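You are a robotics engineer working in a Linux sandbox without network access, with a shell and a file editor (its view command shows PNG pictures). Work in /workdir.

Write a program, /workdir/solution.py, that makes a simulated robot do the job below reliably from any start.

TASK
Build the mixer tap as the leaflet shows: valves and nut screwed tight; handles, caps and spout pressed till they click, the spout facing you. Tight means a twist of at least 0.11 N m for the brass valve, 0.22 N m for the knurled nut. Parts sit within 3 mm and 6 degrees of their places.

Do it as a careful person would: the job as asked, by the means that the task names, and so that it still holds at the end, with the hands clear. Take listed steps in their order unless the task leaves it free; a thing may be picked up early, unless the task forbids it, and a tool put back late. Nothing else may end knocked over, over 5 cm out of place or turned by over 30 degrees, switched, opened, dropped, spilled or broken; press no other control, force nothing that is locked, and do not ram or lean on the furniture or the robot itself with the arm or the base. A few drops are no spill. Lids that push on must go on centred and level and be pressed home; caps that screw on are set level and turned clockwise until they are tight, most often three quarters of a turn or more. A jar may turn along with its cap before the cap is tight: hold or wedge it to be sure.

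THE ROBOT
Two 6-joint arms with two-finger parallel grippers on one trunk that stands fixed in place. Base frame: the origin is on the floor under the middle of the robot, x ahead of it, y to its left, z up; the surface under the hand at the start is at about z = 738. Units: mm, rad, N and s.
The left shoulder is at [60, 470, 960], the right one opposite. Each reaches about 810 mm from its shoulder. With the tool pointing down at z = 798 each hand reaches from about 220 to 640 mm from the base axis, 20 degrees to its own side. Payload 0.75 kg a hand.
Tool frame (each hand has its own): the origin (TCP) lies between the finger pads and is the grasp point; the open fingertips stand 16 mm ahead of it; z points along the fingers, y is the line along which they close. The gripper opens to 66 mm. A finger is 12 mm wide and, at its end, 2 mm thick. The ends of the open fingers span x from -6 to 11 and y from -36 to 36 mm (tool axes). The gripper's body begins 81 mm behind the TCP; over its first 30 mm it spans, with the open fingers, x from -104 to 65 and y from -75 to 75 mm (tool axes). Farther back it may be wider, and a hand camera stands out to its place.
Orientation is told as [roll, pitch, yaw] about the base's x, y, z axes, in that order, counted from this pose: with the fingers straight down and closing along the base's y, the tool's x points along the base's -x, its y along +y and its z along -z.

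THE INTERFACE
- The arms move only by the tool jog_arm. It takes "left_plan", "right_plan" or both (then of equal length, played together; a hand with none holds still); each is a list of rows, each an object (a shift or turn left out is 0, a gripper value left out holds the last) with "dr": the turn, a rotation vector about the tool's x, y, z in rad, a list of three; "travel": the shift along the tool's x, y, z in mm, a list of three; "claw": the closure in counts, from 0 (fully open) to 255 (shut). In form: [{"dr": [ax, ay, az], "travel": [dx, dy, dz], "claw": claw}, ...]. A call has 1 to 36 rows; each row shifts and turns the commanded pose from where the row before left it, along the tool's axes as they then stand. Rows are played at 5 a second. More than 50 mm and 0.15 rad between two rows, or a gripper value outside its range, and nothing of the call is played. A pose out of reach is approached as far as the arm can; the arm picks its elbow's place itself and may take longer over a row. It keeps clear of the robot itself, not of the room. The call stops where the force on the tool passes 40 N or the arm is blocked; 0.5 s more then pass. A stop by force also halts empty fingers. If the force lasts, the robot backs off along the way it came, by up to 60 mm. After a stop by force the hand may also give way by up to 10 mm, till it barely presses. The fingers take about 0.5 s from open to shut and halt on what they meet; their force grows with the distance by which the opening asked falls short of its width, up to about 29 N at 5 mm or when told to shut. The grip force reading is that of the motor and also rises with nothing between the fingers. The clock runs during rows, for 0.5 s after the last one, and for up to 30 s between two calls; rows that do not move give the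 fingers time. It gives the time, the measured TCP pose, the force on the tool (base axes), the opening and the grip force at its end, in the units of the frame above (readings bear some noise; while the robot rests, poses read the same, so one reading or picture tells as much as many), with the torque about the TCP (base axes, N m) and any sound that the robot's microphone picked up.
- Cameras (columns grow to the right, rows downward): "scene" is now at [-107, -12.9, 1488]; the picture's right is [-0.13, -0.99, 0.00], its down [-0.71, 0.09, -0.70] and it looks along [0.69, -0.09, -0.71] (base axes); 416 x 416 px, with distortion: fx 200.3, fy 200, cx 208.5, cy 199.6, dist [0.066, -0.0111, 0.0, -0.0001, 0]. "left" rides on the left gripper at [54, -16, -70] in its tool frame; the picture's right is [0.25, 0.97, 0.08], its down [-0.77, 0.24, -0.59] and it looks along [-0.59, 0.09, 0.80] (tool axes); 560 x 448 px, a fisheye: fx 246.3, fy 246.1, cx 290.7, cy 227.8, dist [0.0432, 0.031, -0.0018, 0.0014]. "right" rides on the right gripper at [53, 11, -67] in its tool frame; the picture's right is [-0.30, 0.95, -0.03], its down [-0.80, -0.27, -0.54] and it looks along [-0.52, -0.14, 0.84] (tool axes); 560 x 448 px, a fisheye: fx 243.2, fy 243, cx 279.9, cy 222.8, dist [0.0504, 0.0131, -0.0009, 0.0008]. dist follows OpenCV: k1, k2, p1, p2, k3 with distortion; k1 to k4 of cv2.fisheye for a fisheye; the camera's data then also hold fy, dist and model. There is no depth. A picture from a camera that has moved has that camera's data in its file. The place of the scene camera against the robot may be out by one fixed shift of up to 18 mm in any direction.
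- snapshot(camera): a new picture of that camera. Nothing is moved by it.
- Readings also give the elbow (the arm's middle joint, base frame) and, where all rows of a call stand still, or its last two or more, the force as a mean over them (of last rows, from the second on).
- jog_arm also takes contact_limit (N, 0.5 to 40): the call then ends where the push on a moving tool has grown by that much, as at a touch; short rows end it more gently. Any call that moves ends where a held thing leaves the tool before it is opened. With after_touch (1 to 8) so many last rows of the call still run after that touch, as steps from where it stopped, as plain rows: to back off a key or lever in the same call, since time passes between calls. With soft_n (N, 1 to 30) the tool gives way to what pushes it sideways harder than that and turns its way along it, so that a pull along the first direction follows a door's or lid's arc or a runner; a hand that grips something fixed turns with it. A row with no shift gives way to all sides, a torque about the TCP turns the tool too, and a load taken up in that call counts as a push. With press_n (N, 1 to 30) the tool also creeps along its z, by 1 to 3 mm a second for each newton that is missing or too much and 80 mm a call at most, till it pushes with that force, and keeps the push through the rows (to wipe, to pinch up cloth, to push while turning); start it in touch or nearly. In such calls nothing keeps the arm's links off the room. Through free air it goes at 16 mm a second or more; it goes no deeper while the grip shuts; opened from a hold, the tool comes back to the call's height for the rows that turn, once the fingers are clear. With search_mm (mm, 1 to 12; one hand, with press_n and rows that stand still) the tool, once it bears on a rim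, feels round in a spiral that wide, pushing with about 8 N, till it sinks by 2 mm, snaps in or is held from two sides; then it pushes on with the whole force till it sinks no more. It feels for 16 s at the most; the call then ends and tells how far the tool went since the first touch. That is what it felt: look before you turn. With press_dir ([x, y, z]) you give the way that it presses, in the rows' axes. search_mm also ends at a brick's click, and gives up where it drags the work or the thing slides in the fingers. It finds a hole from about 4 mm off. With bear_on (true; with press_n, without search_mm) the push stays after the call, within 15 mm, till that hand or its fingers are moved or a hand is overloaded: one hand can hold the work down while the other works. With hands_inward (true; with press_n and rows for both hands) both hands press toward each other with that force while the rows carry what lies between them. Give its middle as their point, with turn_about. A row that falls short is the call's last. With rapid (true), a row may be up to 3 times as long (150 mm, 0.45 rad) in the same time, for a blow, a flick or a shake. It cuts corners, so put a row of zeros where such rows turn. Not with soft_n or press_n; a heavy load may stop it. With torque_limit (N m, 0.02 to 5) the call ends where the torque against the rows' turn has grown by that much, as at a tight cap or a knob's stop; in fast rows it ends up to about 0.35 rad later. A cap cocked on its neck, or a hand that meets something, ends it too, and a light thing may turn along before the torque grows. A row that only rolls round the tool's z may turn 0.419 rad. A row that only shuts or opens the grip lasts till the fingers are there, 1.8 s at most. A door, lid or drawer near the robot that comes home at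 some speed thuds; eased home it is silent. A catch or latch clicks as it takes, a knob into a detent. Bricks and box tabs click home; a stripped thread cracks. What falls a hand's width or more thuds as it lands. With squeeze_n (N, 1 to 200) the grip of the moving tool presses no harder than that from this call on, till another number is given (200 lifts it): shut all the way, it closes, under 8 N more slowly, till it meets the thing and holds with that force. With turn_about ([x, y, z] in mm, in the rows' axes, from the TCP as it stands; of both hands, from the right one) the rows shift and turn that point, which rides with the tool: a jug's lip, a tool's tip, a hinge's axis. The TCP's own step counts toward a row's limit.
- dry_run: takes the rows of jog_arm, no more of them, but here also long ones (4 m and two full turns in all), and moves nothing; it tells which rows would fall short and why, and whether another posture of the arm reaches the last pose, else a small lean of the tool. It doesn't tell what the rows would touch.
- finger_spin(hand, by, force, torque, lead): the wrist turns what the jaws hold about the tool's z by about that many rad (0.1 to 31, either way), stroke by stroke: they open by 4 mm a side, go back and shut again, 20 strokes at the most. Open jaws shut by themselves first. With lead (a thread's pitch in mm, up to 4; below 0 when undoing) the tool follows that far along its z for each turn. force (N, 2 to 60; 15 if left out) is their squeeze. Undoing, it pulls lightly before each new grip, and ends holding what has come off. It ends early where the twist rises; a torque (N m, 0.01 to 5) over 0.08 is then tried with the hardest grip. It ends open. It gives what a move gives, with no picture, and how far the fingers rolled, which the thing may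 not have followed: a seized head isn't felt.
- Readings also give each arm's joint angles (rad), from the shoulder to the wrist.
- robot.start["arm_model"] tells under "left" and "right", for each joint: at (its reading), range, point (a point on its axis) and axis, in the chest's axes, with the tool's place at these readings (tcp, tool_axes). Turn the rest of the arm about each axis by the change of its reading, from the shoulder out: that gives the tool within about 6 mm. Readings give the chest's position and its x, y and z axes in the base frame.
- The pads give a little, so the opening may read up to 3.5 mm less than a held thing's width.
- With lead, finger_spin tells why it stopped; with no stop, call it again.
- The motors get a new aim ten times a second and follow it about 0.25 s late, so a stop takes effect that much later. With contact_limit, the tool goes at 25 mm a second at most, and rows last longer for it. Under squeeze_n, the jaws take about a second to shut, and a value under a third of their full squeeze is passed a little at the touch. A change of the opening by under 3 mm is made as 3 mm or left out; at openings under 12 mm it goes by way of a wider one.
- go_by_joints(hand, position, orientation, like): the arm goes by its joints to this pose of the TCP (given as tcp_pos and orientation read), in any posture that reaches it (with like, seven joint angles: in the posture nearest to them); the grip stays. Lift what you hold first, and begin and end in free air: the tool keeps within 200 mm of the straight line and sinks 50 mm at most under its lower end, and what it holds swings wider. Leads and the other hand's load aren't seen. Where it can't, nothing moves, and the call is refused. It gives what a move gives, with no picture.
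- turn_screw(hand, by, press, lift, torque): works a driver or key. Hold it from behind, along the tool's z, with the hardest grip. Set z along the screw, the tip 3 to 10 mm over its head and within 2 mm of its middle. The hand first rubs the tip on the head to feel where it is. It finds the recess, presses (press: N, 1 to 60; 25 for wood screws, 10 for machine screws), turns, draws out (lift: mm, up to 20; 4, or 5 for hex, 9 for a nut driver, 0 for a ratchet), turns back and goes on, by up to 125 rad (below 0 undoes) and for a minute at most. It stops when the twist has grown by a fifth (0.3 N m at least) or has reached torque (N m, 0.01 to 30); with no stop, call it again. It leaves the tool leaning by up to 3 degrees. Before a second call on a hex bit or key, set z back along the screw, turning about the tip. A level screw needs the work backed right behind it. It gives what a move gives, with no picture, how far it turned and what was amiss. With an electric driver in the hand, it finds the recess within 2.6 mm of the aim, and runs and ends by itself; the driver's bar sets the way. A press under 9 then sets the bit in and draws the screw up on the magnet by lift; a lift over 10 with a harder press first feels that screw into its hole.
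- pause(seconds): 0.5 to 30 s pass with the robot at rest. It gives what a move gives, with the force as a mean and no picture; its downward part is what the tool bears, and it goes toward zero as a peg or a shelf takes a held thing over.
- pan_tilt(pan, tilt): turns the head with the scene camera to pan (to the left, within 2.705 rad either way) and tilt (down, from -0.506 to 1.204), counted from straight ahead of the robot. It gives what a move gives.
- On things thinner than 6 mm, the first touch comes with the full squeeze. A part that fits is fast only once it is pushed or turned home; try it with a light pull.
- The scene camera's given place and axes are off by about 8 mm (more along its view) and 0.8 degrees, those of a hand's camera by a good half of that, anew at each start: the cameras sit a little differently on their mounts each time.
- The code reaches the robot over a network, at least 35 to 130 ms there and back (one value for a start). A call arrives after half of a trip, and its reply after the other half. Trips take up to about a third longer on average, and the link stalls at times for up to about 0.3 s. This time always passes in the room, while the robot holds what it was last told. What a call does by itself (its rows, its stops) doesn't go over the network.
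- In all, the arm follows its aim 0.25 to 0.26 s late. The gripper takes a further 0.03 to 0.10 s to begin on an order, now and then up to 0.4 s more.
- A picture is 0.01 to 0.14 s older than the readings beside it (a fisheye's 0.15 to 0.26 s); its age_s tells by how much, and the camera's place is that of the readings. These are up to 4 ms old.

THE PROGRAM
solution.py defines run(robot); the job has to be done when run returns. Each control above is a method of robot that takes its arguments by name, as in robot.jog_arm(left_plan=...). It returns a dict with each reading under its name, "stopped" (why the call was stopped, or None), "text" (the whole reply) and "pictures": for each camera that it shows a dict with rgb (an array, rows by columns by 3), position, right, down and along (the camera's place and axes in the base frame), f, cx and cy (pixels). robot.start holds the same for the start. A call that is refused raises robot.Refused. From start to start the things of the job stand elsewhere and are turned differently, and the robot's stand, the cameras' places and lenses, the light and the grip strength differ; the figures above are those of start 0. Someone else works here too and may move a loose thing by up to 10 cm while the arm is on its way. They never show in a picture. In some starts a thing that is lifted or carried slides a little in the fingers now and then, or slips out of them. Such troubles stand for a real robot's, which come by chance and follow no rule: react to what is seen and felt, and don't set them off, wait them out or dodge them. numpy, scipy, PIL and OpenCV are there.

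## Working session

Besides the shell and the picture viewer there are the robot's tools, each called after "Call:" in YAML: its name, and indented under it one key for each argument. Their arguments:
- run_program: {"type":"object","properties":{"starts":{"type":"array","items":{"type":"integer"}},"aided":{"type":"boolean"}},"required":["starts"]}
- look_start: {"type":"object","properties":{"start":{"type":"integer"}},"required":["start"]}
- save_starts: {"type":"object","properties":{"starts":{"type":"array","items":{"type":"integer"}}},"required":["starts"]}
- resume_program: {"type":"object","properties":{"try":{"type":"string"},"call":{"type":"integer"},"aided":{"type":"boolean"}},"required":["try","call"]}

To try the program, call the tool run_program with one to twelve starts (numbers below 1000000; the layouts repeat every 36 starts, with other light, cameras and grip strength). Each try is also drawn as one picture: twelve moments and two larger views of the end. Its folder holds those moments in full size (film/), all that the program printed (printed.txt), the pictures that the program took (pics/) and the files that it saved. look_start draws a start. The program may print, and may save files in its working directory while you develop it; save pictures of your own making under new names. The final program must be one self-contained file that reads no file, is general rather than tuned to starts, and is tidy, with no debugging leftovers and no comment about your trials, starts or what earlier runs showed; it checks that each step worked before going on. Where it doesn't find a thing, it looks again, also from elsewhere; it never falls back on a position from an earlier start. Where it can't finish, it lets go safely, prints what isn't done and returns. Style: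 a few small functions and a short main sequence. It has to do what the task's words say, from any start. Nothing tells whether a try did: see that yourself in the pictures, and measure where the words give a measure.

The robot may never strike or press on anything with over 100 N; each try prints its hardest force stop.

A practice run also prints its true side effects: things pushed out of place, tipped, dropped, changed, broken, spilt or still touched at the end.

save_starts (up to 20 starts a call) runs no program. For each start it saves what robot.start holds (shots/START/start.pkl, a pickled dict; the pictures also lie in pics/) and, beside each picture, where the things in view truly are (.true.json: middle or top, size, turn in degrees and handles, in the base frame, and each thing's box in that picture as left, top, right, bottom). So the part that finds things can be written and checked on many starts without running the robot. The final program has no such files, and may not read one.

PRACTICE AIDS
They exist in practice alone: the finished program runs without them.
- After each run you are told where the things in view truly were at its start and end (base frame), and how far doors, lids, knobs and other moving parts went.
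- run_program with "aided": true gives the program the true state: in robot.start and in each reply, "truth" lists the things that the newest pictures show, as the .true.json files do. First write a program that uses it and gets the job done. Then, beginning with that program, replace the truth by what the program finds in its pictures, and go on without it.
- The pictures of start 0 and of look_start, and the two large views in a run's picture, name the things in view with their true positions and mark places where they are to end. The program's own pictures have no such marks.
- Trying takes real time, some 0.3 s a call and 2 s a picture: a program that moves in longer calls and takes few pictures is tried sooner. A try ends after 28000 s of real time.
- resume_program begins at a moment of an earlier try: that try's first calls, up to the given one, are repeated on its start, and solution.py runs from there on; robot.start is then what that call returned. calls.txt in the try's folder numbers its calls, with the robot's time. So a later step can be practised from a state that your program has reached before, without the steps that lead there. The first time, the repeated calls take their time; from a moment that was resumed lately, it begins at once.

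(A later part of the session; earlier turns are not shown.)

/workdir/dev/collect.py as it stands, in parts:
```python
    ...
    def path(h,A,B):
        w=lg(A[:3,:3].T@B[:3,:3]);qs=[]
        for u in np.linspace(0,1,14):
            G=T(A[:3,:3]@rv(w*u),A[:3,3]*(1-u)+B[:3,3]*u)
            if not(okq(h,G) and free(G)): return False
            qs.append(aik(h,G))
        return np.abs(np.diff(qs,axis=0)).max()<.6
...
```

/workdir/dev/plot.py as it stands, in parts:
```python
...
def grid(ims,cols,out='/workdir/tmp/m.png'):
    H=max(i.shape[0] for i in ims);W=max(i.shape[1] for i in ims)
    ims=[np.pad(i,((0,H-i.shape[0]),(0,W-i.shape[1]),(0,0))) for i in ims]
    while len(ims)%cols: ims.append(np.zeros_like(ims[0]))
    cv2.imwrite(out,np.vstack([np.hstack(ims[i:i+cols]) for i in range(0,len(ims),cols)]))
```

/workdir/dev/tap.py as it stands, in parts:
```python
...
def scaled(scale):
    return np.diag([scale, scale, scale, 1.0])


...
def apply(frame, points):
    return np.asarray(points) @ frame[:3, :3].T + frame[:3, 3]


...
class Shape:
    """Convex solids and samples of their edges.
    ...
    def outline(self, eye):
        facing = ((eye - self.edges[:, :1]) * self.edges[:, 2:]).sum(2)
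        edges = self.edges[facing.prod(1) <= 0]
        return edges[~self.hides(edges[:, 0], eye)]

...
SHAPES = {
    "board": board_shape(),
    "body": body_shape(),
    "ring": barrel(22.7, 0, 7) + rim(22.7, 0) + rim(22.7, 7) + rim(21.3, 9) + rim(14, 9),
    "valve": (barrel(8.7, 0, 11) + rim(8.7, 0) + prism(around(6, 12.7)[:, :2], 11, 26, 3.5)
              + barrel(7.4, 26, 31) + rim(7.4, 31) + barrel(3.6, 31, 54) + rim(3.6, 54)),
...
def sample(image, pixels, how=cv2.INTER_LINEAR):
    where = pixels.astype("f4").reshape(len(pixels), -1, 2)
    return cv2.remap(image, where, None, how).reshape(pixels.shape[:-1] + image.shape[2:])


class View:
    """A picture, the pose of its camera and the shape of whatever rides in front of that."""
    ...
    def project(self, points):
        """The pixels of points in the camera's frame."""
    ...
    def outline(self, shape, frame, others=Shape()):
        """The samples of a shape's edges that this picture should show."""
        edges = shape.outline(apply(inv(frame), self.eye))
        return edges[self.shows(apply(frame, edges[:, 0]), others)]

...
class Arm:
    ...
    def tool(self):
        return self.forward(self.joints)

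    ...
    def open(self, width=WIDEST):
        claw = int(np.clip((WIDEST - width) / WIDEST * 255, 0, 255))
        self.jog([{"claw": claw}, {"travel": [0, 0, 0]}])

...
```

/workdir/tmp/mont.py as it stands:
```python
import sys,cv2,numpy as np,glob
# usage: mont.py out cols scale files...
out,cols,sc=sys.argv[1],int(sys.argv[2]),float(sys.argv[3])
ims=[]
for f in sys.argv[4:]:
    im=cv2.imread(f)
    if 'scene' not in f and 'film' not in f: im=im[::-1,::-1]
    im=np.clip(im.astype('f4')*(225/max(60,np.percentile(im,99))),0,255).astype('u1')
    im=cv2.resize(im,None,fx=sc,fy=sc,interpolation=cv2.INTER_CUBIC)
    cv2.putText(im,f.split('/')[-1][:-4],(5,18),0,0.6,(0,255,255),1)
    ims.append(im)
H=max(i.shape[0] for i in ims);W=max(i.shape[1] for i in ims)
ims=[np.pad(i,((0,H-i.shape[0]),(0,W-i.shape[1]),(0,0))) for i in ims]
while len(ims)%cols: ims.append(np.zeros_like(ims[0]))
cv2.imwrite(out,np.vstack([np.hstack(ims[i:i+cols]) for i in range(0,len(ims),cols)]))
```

Call:
run_program:
  starts: [25,26,7,29]
  aided: true

```text
start 25: the program ran to its end; ended at 353 s after 243 calls; force stops 0; side effects: none; picture: runs/009_start25/film.png
truly, at the start (base frame, mm): tap body middle [393.0, -7.0, 786.0], turned -83.0 degrees; trim ring middle [349.0, 163.0, 756.0], turned 130.0 degrees; valve cover middle [535.0, 326.0, 757.0], turned -127.0 degrees; trim ring middle [320.0, -210.0, 756.0], turned -93.0 degrees; valve cover middle [476.0, -188.0, 757.0], turned 169.0 degrees; nylon bush middle [476.0, 394.0, 746.0], turned 31.0 degrees; brass valve middle [300.0, 162.0, 754.0], turned 160.0 degrees; cross handle middle [482.0, 226.0, 756.0], turned 163.0 degrees; red cap middle [348.0, 245.0, 758.0], turned -93.0 degrees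; brass valve middle [555.0, -196.0, 755.0], turned -78.0 degrees; cross handle middle [540.0, -289.0, 756.0], turned -142.0 degrees; blue cap middle [316.0, -289.0, 758.0], turned -93.0 degrees; knurled nut middle [508.0, 32.0, 756.0], turned -36.0 degrees; curved spout middle [375.0, -367.0, 837.0], turned -93.0 degrees; tap parts board middle [426.0, -27.0, 753.0], turned -93.0 degrees; tap leaflet middle [758.0, -88.0, 864.0], turned -107.0 degrees
truly, at the end (base frame, mm): tap body middle [394.0, -7.0, 786.0], turned -83.0 degrees; trim ring middle [385.0, 71.0, 799.0], turned 128.0 degrees; valve cover middle [536.0, 326.0, 757.0], turned -127.0 degrees; trim ring middle [405.0, -86.0, 799.0], turned -83.0 degrees; valve cover middle [477.0, -188.0, 757.0], turned 169.0 degrees; nylon bush middle [394.0, -8.0, 833.0], turned -8.0 degrees; brass valve middle [384.0, 72.0, 828.0], turned -56.0 degrees; cross handle middle [483.0, 226.0, 756.0], turned 163.0 degrees; brass valve middle [313.0, -77.0, 755.0], turned 79.0 degrees; cross handle middle [541.0, -289.0, 756.0], turned -142.0 degrees; blue cap middle [316.0, -289.0, 758.0], turned -93.0 degrees; knurled nut middle [395.0, -8.0, 839.0], turned -38.0 degrees; curved spout middle [375.0, -368.0, 837.0], turned -93.0 degrees; tap parts board middle [426.0, -28.0, 753.0], turned -93.0 degrees; tap leaflet middle [758.0, -88.0, 864.0], turned -107.0 degrees

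start 26: the program ran to its end; ended at 301 s after 210 calls; force stops 1, the hardest at 50 N; side effects: none; picture: runs/009_start26/film.png
truly, at the start (base frame, mm): tap body middle [446.0, -45.0, 799.0], turned -98.0 degrees; trim ring middle [355.0, 148.0, 771.0], turned -86.0 degrees; valve cover middle [553.0, 230.0, 773.0], turned -158.0 degrees; trim ring middle [333.0, -216.0, 771.0], turned -93.0 degrees; valve cover middle [542.0, -32.0, 773.0], turned 112.0 degrees; nylon bush middle [488.0, 317.0, 773.0], turned 109.0 degrees; brass valve middle [478.0, 113.0, 770.0], turned -77.0 degrees; cross handle middle [413.0, 363.0, 760.0], turned 61.0 degrees; red cap middle [355.0, 217.0, 773.0], turned -93.0 degrees; brass valve middle [319.0, -51.0, 770.0], turned 173.0 degrees; cross handle middle [458.0, -284.0, 771.0], turned 70.0 degrees; blue cap middle [329.0, -292.0, 773.0], turned -93.0 degrees; knurled nut middle [508.0, 176.0, 771.0], turned -41.0 degrees; curved spout middle [386.0, -366.0, 848.0], turned -93.0 degrees; tap parts board middle [432.0, -42.0, 768.0], turned -93.0 degrees
truly, at the end (base frame, mm): tap body middle [446.0, -45.0, 799.0], turned -98.0 degrees; trim ring middle [457.0, 31.0, 812.0], turned -128.0 degrees; valve cover middle [553.0, 230.0, 773.0], turned -158.0 degrees; trim ring middle [436.0, -119.0, 812.0], turned -99.0 degrees; valve cover middle [542.0, -32.0, 773.0], turned 112.0 degrees; nylon bush middle [446.0, -45.0, 846.0], turned 126.0 degrees; brass valve middle [478.0, 113.0, 770.0], turned -77.0 degrees; cross handle middle [413.0, 363.0, 760.0], turned 61.0 degrees; red cap middle [355.0, 217.0, 773.0], turned -93.0 degrees; brass valve middle [457.0, 30.0, 840.0], turned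 111.0 degrees; cross handle middle [458.0, -284.0, 771.0], turned 70.0 degrees; blue cap middle [329.0, -292.0, 773.0], turned -93.0 degrees; knurled nut middle [447.0, -47.0, 851.0], turned -24.0 degrees; curved spout middle [386.0, -374.0, 847.0], turned -84.0 degrees; tap parts board middle [432.0, -42.0, 768.0], turned -93.0 degrees; tap leaflet middle [735.0, -67.0, 881.0], turned -102.0 degrees

start 7: the program ran to its end; ended at 266 s after 180 calls; force stops 0; side effects: none; picture: runs/009_start7/film.png
truly, at the start (base frame, mm): tap body middle [463.0, -40.0, 792.0], turned -92.0 degrees; trim ring middle [372.0, 146.0, 763.0], turned -92.0 degrees; valve cover middle [562.0, 56.0, 765.0], turned 143.0 degrees; trim ring middle [357.0, -211.0, 763.0], turned -92.0 degrees; valve cover middle [346.0, -27.0, 765.0], turned 174.0 degrees; nylon bush middle [382.0, 268.0, 765.0], turned 124.0 degrees; brass valve middle [575.0, 111.0, 762.0], turned 102.0 degrees; cross handle middle [546.0, 289.0, 763.0], turned -100.0 degrees; red cap middle [375.0, 221.0, 766.0], turned -92.0 degrees; brass valve middle [538.0, -374.0, 762.0], turned -92.0 degrees; cross handle middle [348.0, -147.0, 763.0], turned 57.0 degrees; blue cap middle [354.0, -286.0, 766.0], turned -92.0 degrees; knurled nut middle [419.0, 375.0, 752.0], turned -107.0 degrees; curved spout middle [411.0, -359.0, 840.0], turned -92.0 degrees; tap parts board middle [454.0, -36.0, 760.0], turned -92.0 degrees
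truly, at the end (base frame, mm): tap body middle [464.0, -40.0, 792.0], turned -92.0 degrees; trim ring middle [467.0, 35.0, 804.0], turned -62.0 degrees; valve cover middle [562.0, 56.0, 765.0], turned 143.0 degrees; trim ring middle [462.0, -115.0, 804.0], turned -92.0 degrees; valve cover middle [346.0, -27.0, 765.0], turned 174.0 degrees; nylon bush middle [464.0, -40.0, 838.0], turned 178.0 degrees; brass valve middle [575.0, 111.0, 762.0], turned 102.0 degrees; cross handle middle [546.0, 289.0, 763.0], turned -100.0 degrees; brass valve middle [538.0, -374.0, 762.0], turned -92.0 degrees; cross handle middle [348.0, -147.0, 763.0], turned 57.0 degrees; blue cap middle [354.0, -286.0, 766.0], turned -92.0 degrees; knurled nut middle [464.0, -39.0, 843.0], turned 134.0 degrees; curved spout middle [411.0, -360.0, 840.0], turned -93.0 degrees; tap parts board middle [454.0, -36.0, 760.0], turned -92.0 degrees; tap leaflet middle [757.0, 16.0, 873.0], turned -97.0 degrees

start 29: the program ran to its end; ended at 267 s after 186 calls; force stops 0; side effects: none; picture: runs/009_start29/film.png
truly, at the start (base frame, mm): tap body middle [401.0, -27.0, 788.0], turned -101.0 degrees; trim ring middle [399.0, 159.0, 759.0], turned -92.0 degrees; valve cover middle [601.0, 5.0, 761.0], turned -154.0 degrees; trim ring middle [386.0, -206.0, 759.0], turned -92.0 degrees; valve cover middle [545.0, -275.0, 761.0], turned 0.0 degrees; nylon bush middle [424.0, 266.0, 761.0], turned 70.0 degrees; brass valve middle [502.0, 190.0, 758.0], turned 20.0 degrees; cross handle middle [565.0, 252.0, 759.0], turned -101.0 degrees; red cap middle [402.0, 236.0, 762.0], turned -132.0 degrees; brass valve middle [342.0, -342.0, 758.0], turned -54.0 degrees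; cross handle middle [609.0, -143.0, 759.0], turned -53.0 degrees; blue cap middle [383.0, -283.0, 762.0], turned -92.0 degrees; knurled nut middle [531.0, 339.0, 759.0], turned -96.0 degrees; curved spout middle [442.0, -357.0, 837.0], turned -92.0 degrees; tap parts board middle [484.0, -27.0, 756.0], turned -92.0 degrees
truly, at the end (base frame, mm): tap body middle [401.0, -27.0, 788.0], turned -101.0 degrees; trim ring middle [415.0, 49.0, 801.0], turned -100.0 degrees; valve cover middle [601.0, 5.0, 761.0], turned -154.0 degrees; trim ring middle [388.0, -102.0, 801.0], turned -86.0 degrees; valve cover middle [545.0, -275.0, 761.0], turned 0.0 degrees; nylon bush middle [401.0, -27.0, 832.0], turned 96.0 degrees; brass valve middle [502.0, 191.0, 758.0], turned 20.0 degrees; cross handle middle [565.0, 253.0, 759.0], turned -101.0 degrees; red cap middle [402.0, 236.0, 762.0], turned -132.0 degrees; brass valve middle [342.0, -342.0, 758.0], turned -54.0 degrees; cross handle middle [609.0, -143.0, 759.0], turned -53.0 degrees; blue cap middle [383.0, -283.0, 762.0], turned -92.0 degrees; knurled nut middle [402.0, -27.0, 837.0], turned -139.0 degrees; curved spout middle [442.0, -357.0, 837.0], turned -92.0 degrees; tap parts board middle [484.0, -27.0, 756.0], turned -92.0 degrees; tap leaflet middle [777.0, -72.0, 869.0], turned -89.0 degrees
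```

```bash
cd /workdir && cut -c1-190 runs/009_start25/out.txt | sed 's/ body\[.*//' | grep -v STATE; grep -B3 -A1 '>>' runs/009_start26/out.txt | tail -8 | cut -c1-200
```

```text
[1]    >> jog_arm stopped in row 1 (left hand): the force on the tool changed by as much as was asked; the commanded pose now lies on the row's line, as far along as the tool got
[8] mount 0.93
[9]    >> jog_arm stopped in row 2 (right hand): the force on the tool changed by as much as was asked; the commanded pose now lies on the row's line, as far along as the tool got
[16] mount 0.83
[17] overview True [419.2 -25.6 747.3  -1.6   1.  389.6  -3.2   4.8]
[43] survey 12 [np.float64(0.6), np.float64(0.63), np.float64(0.61), np.float64(0.61), np.float64(0.65), np.float64(0.69), np.float64(0.59), np.float64(0.67), np.float64(0.59), np.float64(0.
[43] == ring -80 0.0 left
[43] lean 0.0
[57] width 44.4 45.27 hold [-0.1 -0.  -0.5 -0.  -0.1 -0.1]
[59] look 0.7 hold 0.69 [ 0.9  0.   0.8 -0.3  0.2 -0.1] err [ 2.8 -0.9 27.6 -0.5 -0.2 -0.3] [-82.2  -0.1  72.6] yaw211.0 tilt1
[60] moved [-2.3 -0.  18.6 -0.2  0.2  0. ]
[63] settled [-0.3 -0.2 15.6 -0.1  0.1 -0.1]
[64] look 0.67 hold 0.72 [ 1.   0.   1.1 -0.8 -0.3 -0.1] err [-0.1 -0.2 15.6 -0.5 -0.4 -0. ] [-79.1   0.6  60.5] yaw211.0 tilt1
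[65] moved [ 0.   1.  11.5 -0.   0.   0. ]
[67] settled [-0.1  0.3 11.2  0.1 -0.3 -0.1]
[68] down [-0.4 -0.1  4.9  0.   0.2 -0.1] [-3.3  2.8 15.9] [-79.1   0.6  50.4] yaw211.0 tilt0
[69] push 6 [-0.3  0.   4.9  0.1  0.3 -0.1] [ 2.2 -4.3 16.4] [-79.1   0.6  50.4] yaw211.0 tilt0
[74] released [-79.1   0.6  50.4] yaw211.0 tilt0
[74] == ring 80 0.0 right
[74] lean 0.0
[87] width 43.2 45.2 hold [-0.1  0.2  1.3  0.1 -0.2  0.6]
[89] look 0.63 hold 0.62 [ 0.2 -0.2  1.6 -0.3 -0.6  0.6] err [-2.1 -1.9 27.7 -0.8 -0.5  0.7] [78.1 -0.5 71.6] yaw1.0 tilt2
[90] moved [-1.6  1.1 19.2  0.2 -0.  -0.1]
[95] settled [ 0.4 -0.7 15.7 -0.1 -0.1  0.1]
[96] look 0.63 hold 0.6 [ 0.3 -0.3  1.7 -0.6 -0.9  0.6] err [ 0.7 -0.5 15.5 -0.3 -0.4  0. ] [81.4  1.2 60.5] yaw0.0 tilt1
[97] moved [-0.2 -0.  11.8 -0.1  0.   0.2]
[97] settled [-0.2 -0.  11.8 -0.1  0.   0.2]
[98] down [0.  0.4 5.4 0.2 0.1 0.4] [-2.5 -0.5 14.5] [80.4  1.3 50.4] yaw0.0 tilt0
[99] push 6 [0.1 0.4 5.4 0.4 0.1 0.3] [-1.5 -0.3 13.3] [80.4  1.3 50.4] yaw0.0 tilt0
[104] released [80.4  1.3 50.4] yaw0.0 tilt0
[104] == valve -80 14.79 left
[104] lean 60.0
[116] width 23.7 25.29 hold [-0.  -0.   0.   0.1  0.1 -0.1]
[118] look 0.61 hold 0.41 [-0.2  1.3  0.5  0.6 -0.2 -0.1] err [ 7.1  0.7 30.5 -0.2 -1.5  0.4] [-75.5   5.2  76.6] yaw29.0 tilt1
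[119] moved [ 4.  -0.7 19.8 -0.6 -0.9  0.4]
[123] settled [-0.2 -0.3 16.3 -0.2  0.2  0.1]
[124] look 0.61 hold 0.43 [-0.   1.2  0.5  0.5 -0.9 -0.3] err [ 0.1 -0.4 16.6 -0.4 -0.4 -0. ] [-80.1   0.7  62.5] yaw29.0 tilt1
[125] moved [-1.   0.3 15.2 -0.  -0.1 -0.1]
[130] settled [ 0.2 -0.8 11.1  0.  -0.2  0.3]
[131] down [ 0.5 -0.9 11.  -0.5 -0.4 -0.1] [-15.    9.1  13.3] [-80.2  -0.3  57.4] yaw27.0 tilt0
[132] push 6 [ 0.5 -1.  11.  -0.6 -0.3 -0.1] [-6.3  5.6 12.5] [-80.2  -0.3  57.4] yaw27.0 tilt0
[137] released [-80.2  -0.3  57.4] yaw27.0 tilt0
[137] == valve 80 15.55 right
[137] lean 60.0
[154] width 24.0 25.28 hold [ 0.  -0.6  0.1 -0.  -0.   0.1]
[156] look 0.67 hold 0.39 [-0.1  0.8  1.3 -0.8  0.6  0.3] err [ 1.9  2.5 31.5 -1.4  0.4  0.7] [76.9 -2.3 77.6] yaw166.0 tilt1
[157] moved [ 1.3 -0.3 16.1 -0.3 -0.2  0.2]
[158] settled [ 0.2  0.1 17.7 -0.3 -0.1  0.1]
[159] look 0.65 hold 0.41 [-0.4  1.2  2.1 -0.9  0.6  0.4] err [ 0.1 -0.2 18.4 -0.4 -0.1  0.4] [79.2  0.4 64.5] yaw165.0 tilt2
[160] moved [-0.6 -0.6 14.7 -0.2 -0.3 -0.3]
[165] settled [-0.8 -1.1 14.2 -0.1 -0.  -0.2]
[166] down [ 3.1 -1.2  7.  -0.7 -0.5 -0.1] [-3.4 -7.6 12.5] [ 65.3 -38.5  69.5] yaw152.0 tilt112
[167] push 6 [ 3.3 -1.5  6.9 -0.8 -0.6  0. ] [-1.5 -2.6 15.4] [ 65.3 -38.5  69.5] yaw152.0 tilt112
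[172] released [ 60.1 -89.6  -6. ] yaw162.0 tilt90
[172] == bush 0 1.22 left
[172] lean 0.0
[185] width 29.7 31.83 hold [ 0.1 -0.1 -0.3  0.1  0.   0. ]
[187] look 0.7 hold 0.58 [-0.6  0.9  2.3  0.  -0.1  0. ] err [ 4.5  0.8 47.4  0.  -1.4  1.3] [ -0.5   4.1 111.9] yaw77.0 tilt1
[188] moved [ 1.9  1.1 25.8  0.4 -0.4  0.4]
[193] settled [ 0.1  0.8 25.6  0.1  0.   0.4]
[194] look 0.66 hold 0.62 [-0.7  0.9  2.7 -0.2 -0.2  0. ] err [-0.1  1.  25.5 -0.1 -0.1  0.5] [-1.   0.1 90.7] yaw76.0 tilt1
[195] moved [ 0.3  0.4 22.7  0.2  0.2 -0. ]
[199] settled [-0.3 -0.1 22.4 -0.   0.   0. ]
[200] down [ 0.4 -0.7 11.  -0.4 -0.4  0. ] [ 2.6 -2.1 17.4] [-0.   0.  76.6] yaw75.0 tilt1
[201] push 6 [ 0.2 -0.5 10.9 -0.3 -0.5  0.1] [-5.2  5.8 11.1] [-0.   0.  76.6] yaw75.0 tilt1
[206] released [-0.   0.  76.6] yaw75.0 tilt0
[206] == nut 0 1.23 left
[206] lean 15.0
[221] width 40.5 42.36 hold [-0.1  0.   0.4 -0.1 -0.4  0. ]
[223] look 0.68 hold 0.57 [-1.3  0.6  2.  -0.  -0.   0. ] err [-0.8 -0.8 38.   0.1 -0.  -0.4] [ -0.1  -1.  111.9] yaw45.0 tilt1
[224] moved [ 0.2 -1.2 27.6  0.1 -0.1 -0.2]
[229] settled [-0.4  0.1 24.7 -0.2  0.2 -0. ]
[230] look 0.68 hold 0.62 [-1.9  0.7  2.4  0.   0.4  0.1] err [-0.8  0.3 24.7 -0.2  0.6  0.1] [-1.   0.1 97.8] yaw45.0 tilt1
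[231] moved [ 0.7  0.7 20.6 -0.1 -0.2  0. ]
[236] settled [-1.3  0.4 20.7  0.1  0.2  0.1]
[237] down [ 0.9 -0.5  9.2 -0.1 -0.4 -0. ] [-2.1  2.5 15.4] [ 1.1  0.9 82.6] yaw45.0 tilt2
[238] push 6 [ 0.8 -0.5  9.2 -0.1 -0.5 -0. ] [ 0.7 -1.4 13.9] [ 1.1  0.9 82.6] yaw45.0 tilt2
[243] released [ 1.1  0.9 82.6] yaw45.0 tilt2
[1]    >> jog_arm stopped in row 1 (left hand): the force on the tool changed by as much as was asked; the commanded pose now lies on the row's line, as far along as the tool got
[8] mount 0.92
[9]    >> jog_arm stopped in row 2 (right hand): the force on the tool changed by as much as was asked; the commanded pose now lies on the row's line, as far along as the tool got
[16] mount 0.91
[17] overview True [463.2 -59.2 748.4  -1.6   1.  480.6 -60.5   4.6]
[41]    >> jog_arm stopped in row 23 (right hand): the force on the tool passed its limit at 50 N (the readings are from after the stop); the commanded pose is now the measured one
[43] survey 12 [np.float64(0.59), np.float64(0.63), np.float64(0.65), np.float64(0.7), np.float64(0.58), np.float64(0.63), np.float64(0.6), np.float64(0.63), np.float64(0.62), np.float64(0.66), np.flo
```

```bash
cd /workdir && ls runs/009_start25/pics/*.png | sed 's/.*\///' | tr '\n' ' '; d=runs/009_start25/pics; python tmp/mont.py tmp/m.png 3 1 $d/074_left.png $d/124_left.png $d/137_left.png $d/202_left.png $d/206_left.png $d/223_left.png $d/243_left.png $d/159_right.png $d/172_right.png
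```

```text
000_left.png 000_right.png 000_scene.png 005_left.png 007_left.png 009_left.png 014_right.png 016_right.png 018_right.png 019_scene.png 022_left.png 024_left.png 027_left.png 029_left.png 032_left.png 034_left.png 038_right.png 041_right.png 043_right.png 046_right.png 048_right.png 051_right.png 056_left.png 059_left.png 072_left.png 078_left.png 085_left.png 090_left.png 095_right.png 098_right.png 108_right.png 116_right.png 121_right.png 125_right.png 130_left.png 132_left.png 142_left.png 148_left.png 158_left.png 163_left.png 168_right.png 170_right.png 185_right.png 188_right.png 198_right.png 202_right.png 208_left.png 210_left.png 219_left.png 226_left.png 235_left.png 239_left.png 243_left.png 245_left.png 258_left.png 265_left.png 275_left.png 279_left.png [ WARN:0@0.008] global loadsave.cpp:275 findDecoder imread_('runs/009_start25/pics/074_left.png'): can't open/read file: check file path/integrity
Traceback (most recent call last):
  File "/workdir/tmp/mont.py", line 7, in <module>
    if 'scene' not in f and 'film' not in f: im=im[::-1,::-1]
                                                ~~^^^^^^^^^^^
TypeError: 'NoneType' object is not subscriptable
```

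View /workdir/tmp/m.png

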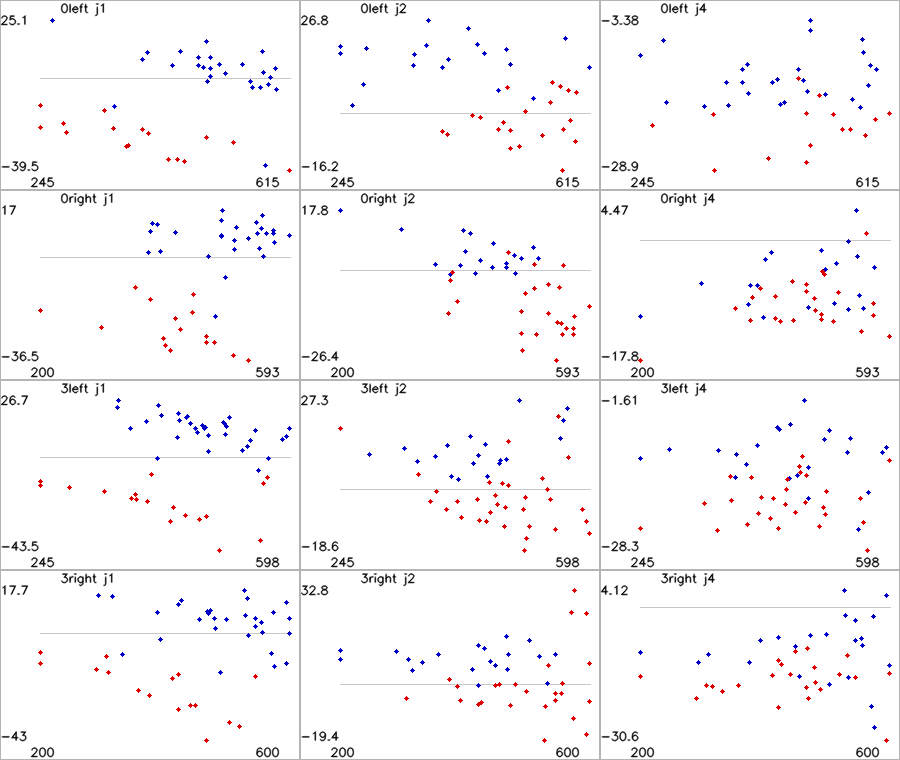

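```bash
cd /workdir && d=runs/009_start25/pics; python tmp/mont.py tmp/m.png 3 1 $d/090_left.png $d/148_left.png $d/163_left.png $d/188_right.png $d/226_left.png $d/235_left.png $d/239_left.png $d/265_left.png $d/279_left.png; sed -n '3,9p;240,245p' runs/009_start25/calls.txt
```

```text
3 5.2 s jog_arm
4 5.2 s snapshot
5 6.4 s jog_arm
6 6.5 s snapshot
7 7.6 s jog_arm
8 7.8 s snapshot
9 9.2 s jog_arm
240 349.5 s jog_arm
241 350.6 s jog_arm
242 352.8 s jog_arm
243 352.9 s snapshot
```

View /workdir/tmp/m.png

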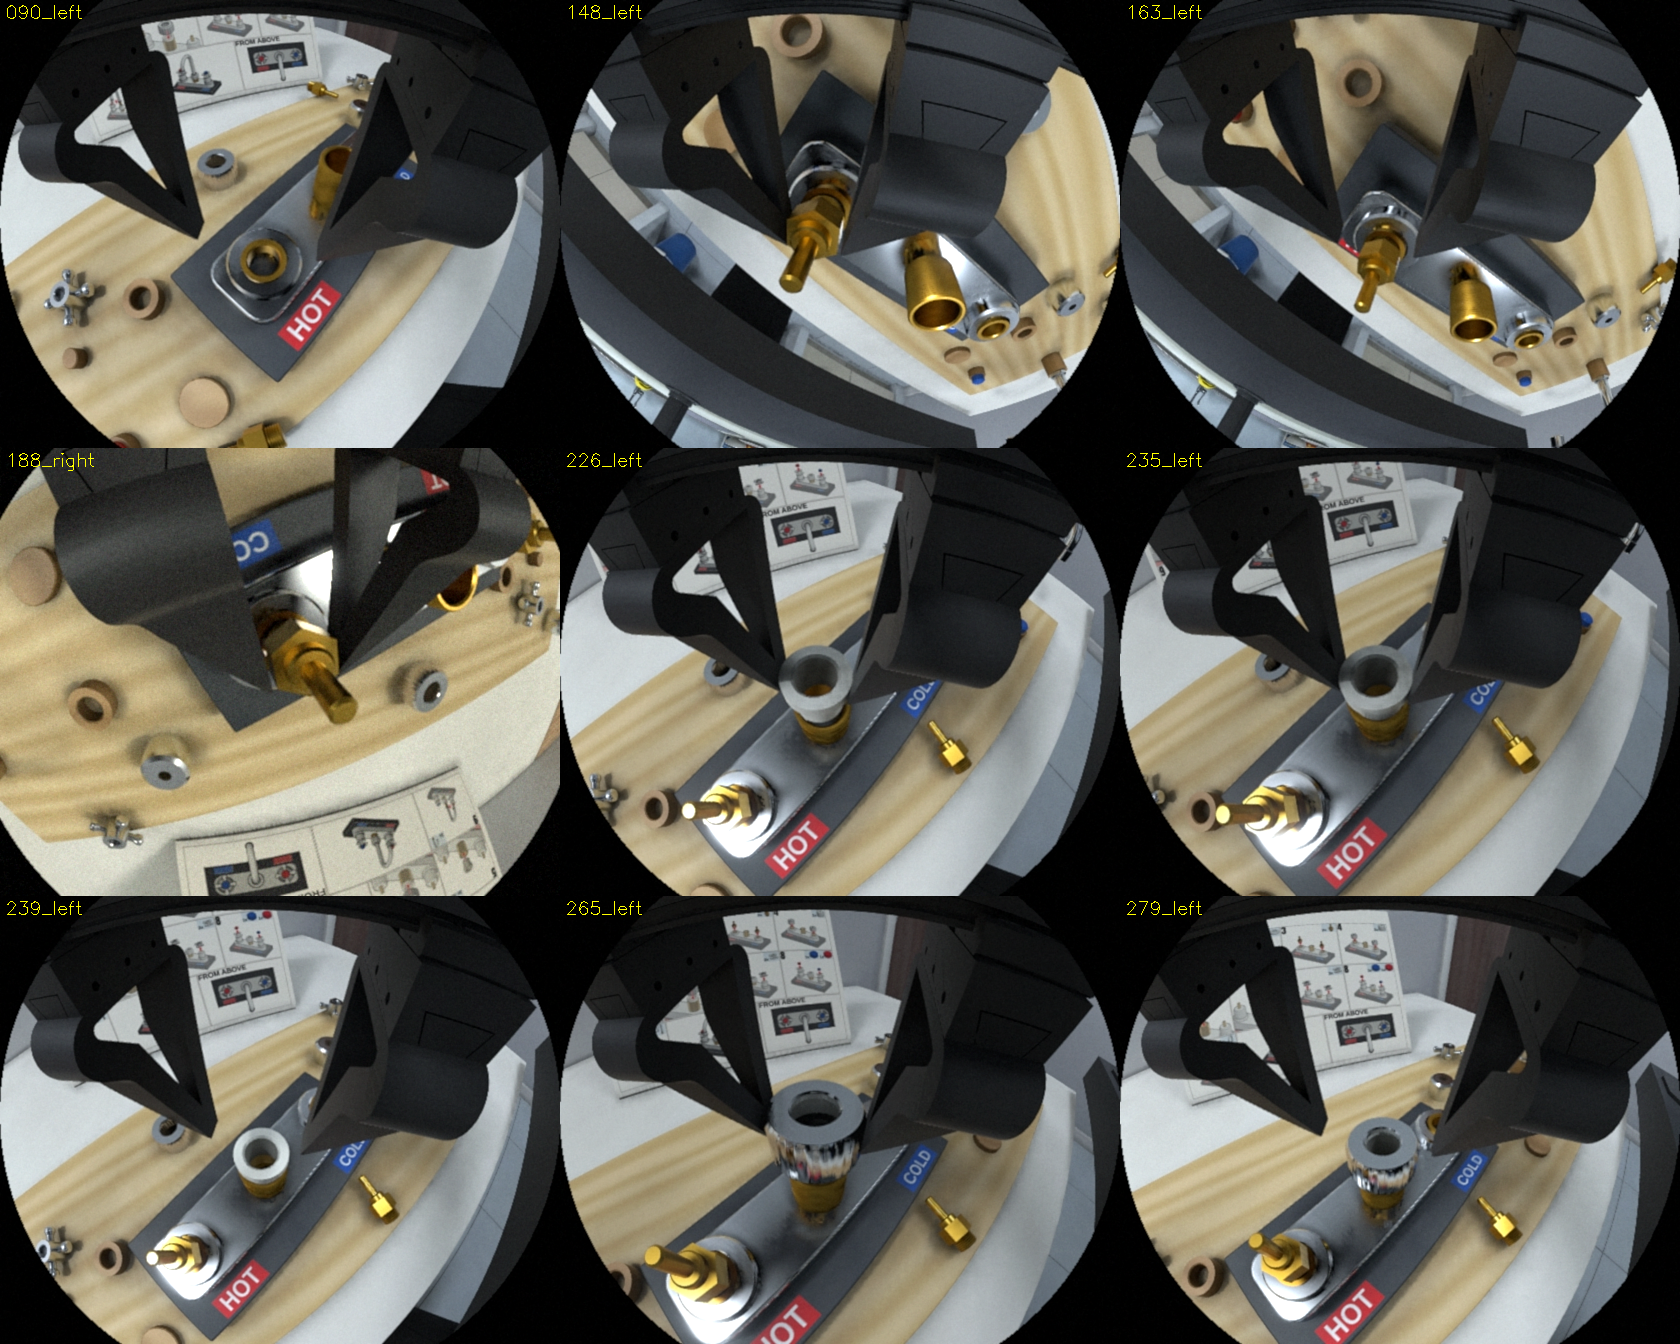

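```bash
cd /workdir && cat > dev/see.py <<'E'
import json,glob,pickle
from tap import *;from plot import grid,panel
np.set_printoptions(precision=2,suppress=True,linewidth=190)
def pic(run,call):
    """picture taken at (or last before) this call"""
    calls=[l.split() for l in open(f'{run}/calls.txt') if l[0].isdigit()];later=sum(int(c[0])>call and c[-1]=='snapshot' for c in calls)
    F=sorted(glob.glob(f'{run}/pics/*.png'),key=lambda f:int(f.split('/')[-1].split('_')[0]));f=F[-1-later]
    p=json.load(open(f[:-3]+'json'));p['rgb']=cv2.imread(f)[...,::-1].copy();p['file']=f;return p
def crop(v,target,half=40,n=400,pts=(),up=(0,0,1)):
    d=np.array(target)-v.eye;L=norm(d);z=d/L;x=np.cross(z,up);x/=norm(x);y=np.cross(z,x)
    g=(np.arange(n)+.5)/n*2*half-half;Q=np.array(target)+g[None,:,None]*x+g[:,None,None]*y
    im=sample(v.lens['rgb'],v.project(apply(inv(v.frame),Q)),cv2.INTER_CUBIC)[...,::-1]
    im=np.clip(im*(225/np.percentile(v.lens['rgb'],97)),0,255).astype('u1').copy()
    for k,Pt in enumerate(pts):
        u=np.reshape(Pt,(-1,3))-v.eye;u=u/(u@z)[:,None]*L
        for a in (np.c_[u@x,u@y]+half)/(2*half)*n-.5:
            if np.abs(a).max()<3000: cv2.circle(im,tuple(np.round(a*4).astype(int)),4,[(0,255,0),(0,0,255),(255,0,255),(255,255,0)][k%4],-1,cv2.LINE_AA,2)
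    return im
def label(im,t): cv2.putText(im,str(t),(3,13),0,.42,(0,0,0),3);cv2.putText(im,str(t),(3,13),0,.42,(0,255,255),1,cv2.LINE_AA);return im
def dots(w,v,kind,F,others=Shape()):
    M=F@scaled(w.scale);return apply(M,v.outline(SHAPES[kind],M,others)[:,0])
def state(run,tag):
    n,w=pickle.load(open(f'{run}/state_{tag}.pkl','rb'));p=pic(run,n);v=View(p);a=[a for a in w.arms if a.side in p['file'][-12:]][0];v.frame=a.tool@a.mount;return w,a,v
E
cat > tmp/a.py <<'E'
import sys;sys.path.insert(0,'dev')
from see import *
ims=[]
for s,tag,x,z in((25,'ring-80',-80,55),(25,'ring80',-80,55),(25,'valve-80',-80,65),(25,'bush0',0,85),(25,'valve-80',80,55),(26,'bush0',0,85),(26,'valve-80',-80,65),(26,'nut0',0,85)):
    w,a,v=state(f'runs/009_start{s}',tag);ims.append(label(crop(v,apply(w.body,(x,0,z)),38,400,[dots(w,v,'body',w.body)]),tag))
grid(ims,4)
E
python tmp/a.py
```

```text
(no output)
```

View /workdir/tmp/m.png

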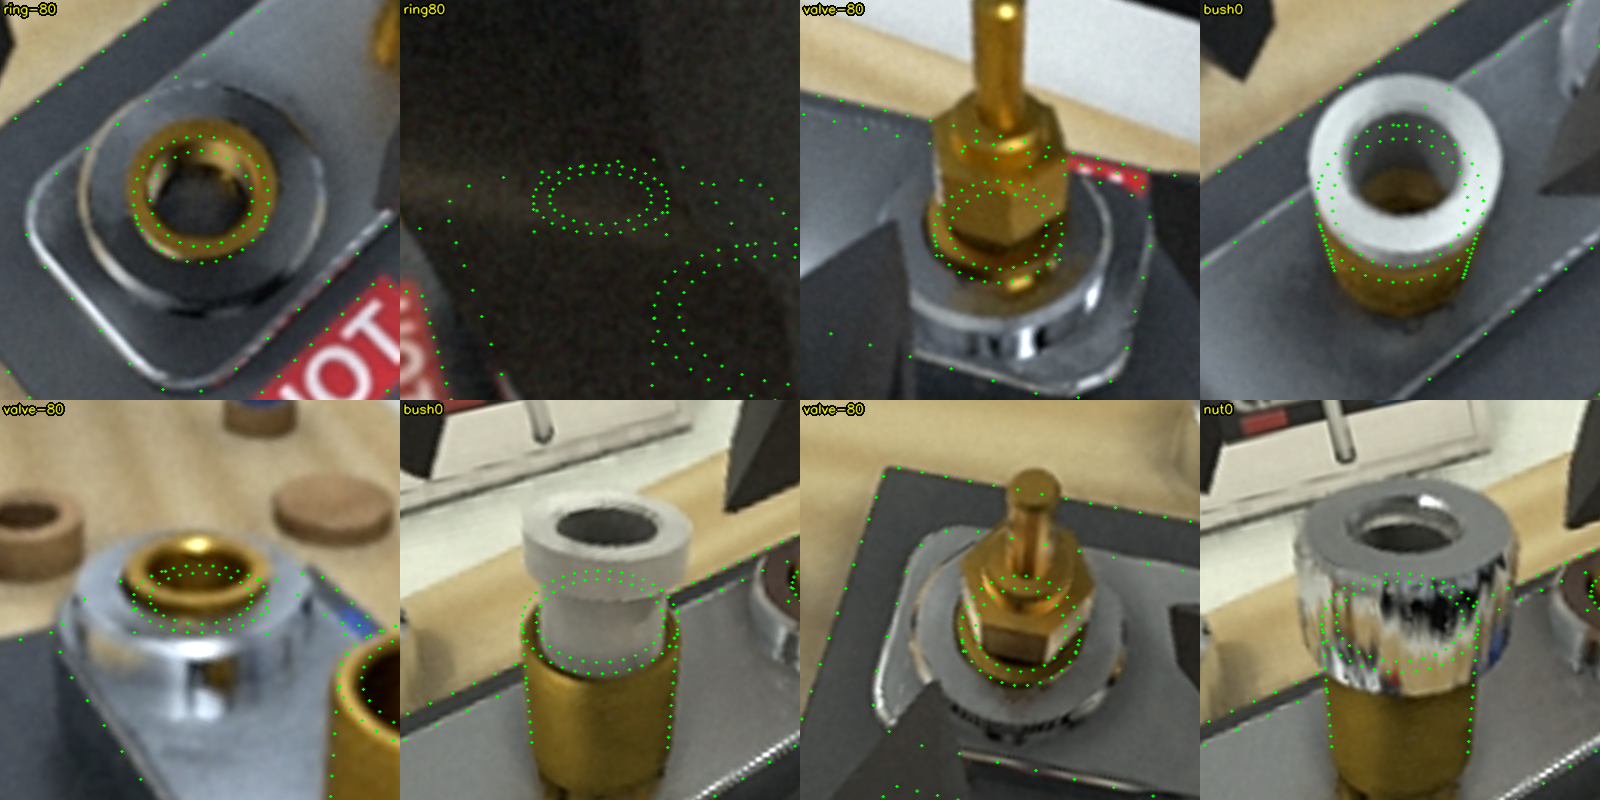

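```bash
cd /workdir && cat > tmp/a.py <<'E'
import sys;sys.path.insert(0,'dev')
from see import *
c=[];ims=[]
for s in (0,3,5,10,16,28):
    D=pickle.load(open(f'runs/007_start{s}/log.pkl','rb'));sc,obj,cams,_,_=pickle.load(open(f'tmp/ba{s}.pkl','rb'));B=obj[1][1]@scaled(sc);c=[]
    for i,C in cams.items():
        e=D['pics'][i];v=View(e['pic']);v.frame=C
        for x in(-80,80):
            p=apply(B,(x,0,56));l=apply(inv(C),p);uv=v.project(l)
            if abs(uv[0]-280)<90 and 60<uv[1]<260: c.append((norm(l)+150*(C[2,3]-p[2])/norm(l),i,x))
    for _,i,x in sorted(c)[:1]:
        v=View(D['pics'][i]['pic']);v.frame=cams[i];ims.append(label(crop(v,apply(B,(x,0,52)),34,330,[apply(B,v.outline(SHAPES['body'],B)[:,0])]),(s,i,x)))
grid(ims,3,'tmp/m2.png')
import os
print(sorted(os.listdir('pics'))[:20])
E
python tmp/a.py; ls runs/005_start0/pics/*.png | sed 's/.*\///' | tr '\n' ' '; python tmp/mont.py tmp/m.png 8 0.36 runs/005_start0/pics/*[tf].png
```

```text
[]
000_left.png 000_right.png 000_scene.png 002_scene.png 004_right.png 006_right.png 008_right.png 011_right.png 013_right.png 015_right.png 017_right.png 020_right.png 022_right.png 024_right.png 026_right.png 029_right.png 031_right.png 033_right.png 035_right.png 038_right.png 040_right.png 042_right.png 046_left.png 048_left.png 051_left.png 053_left.png 055_left.png 
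```

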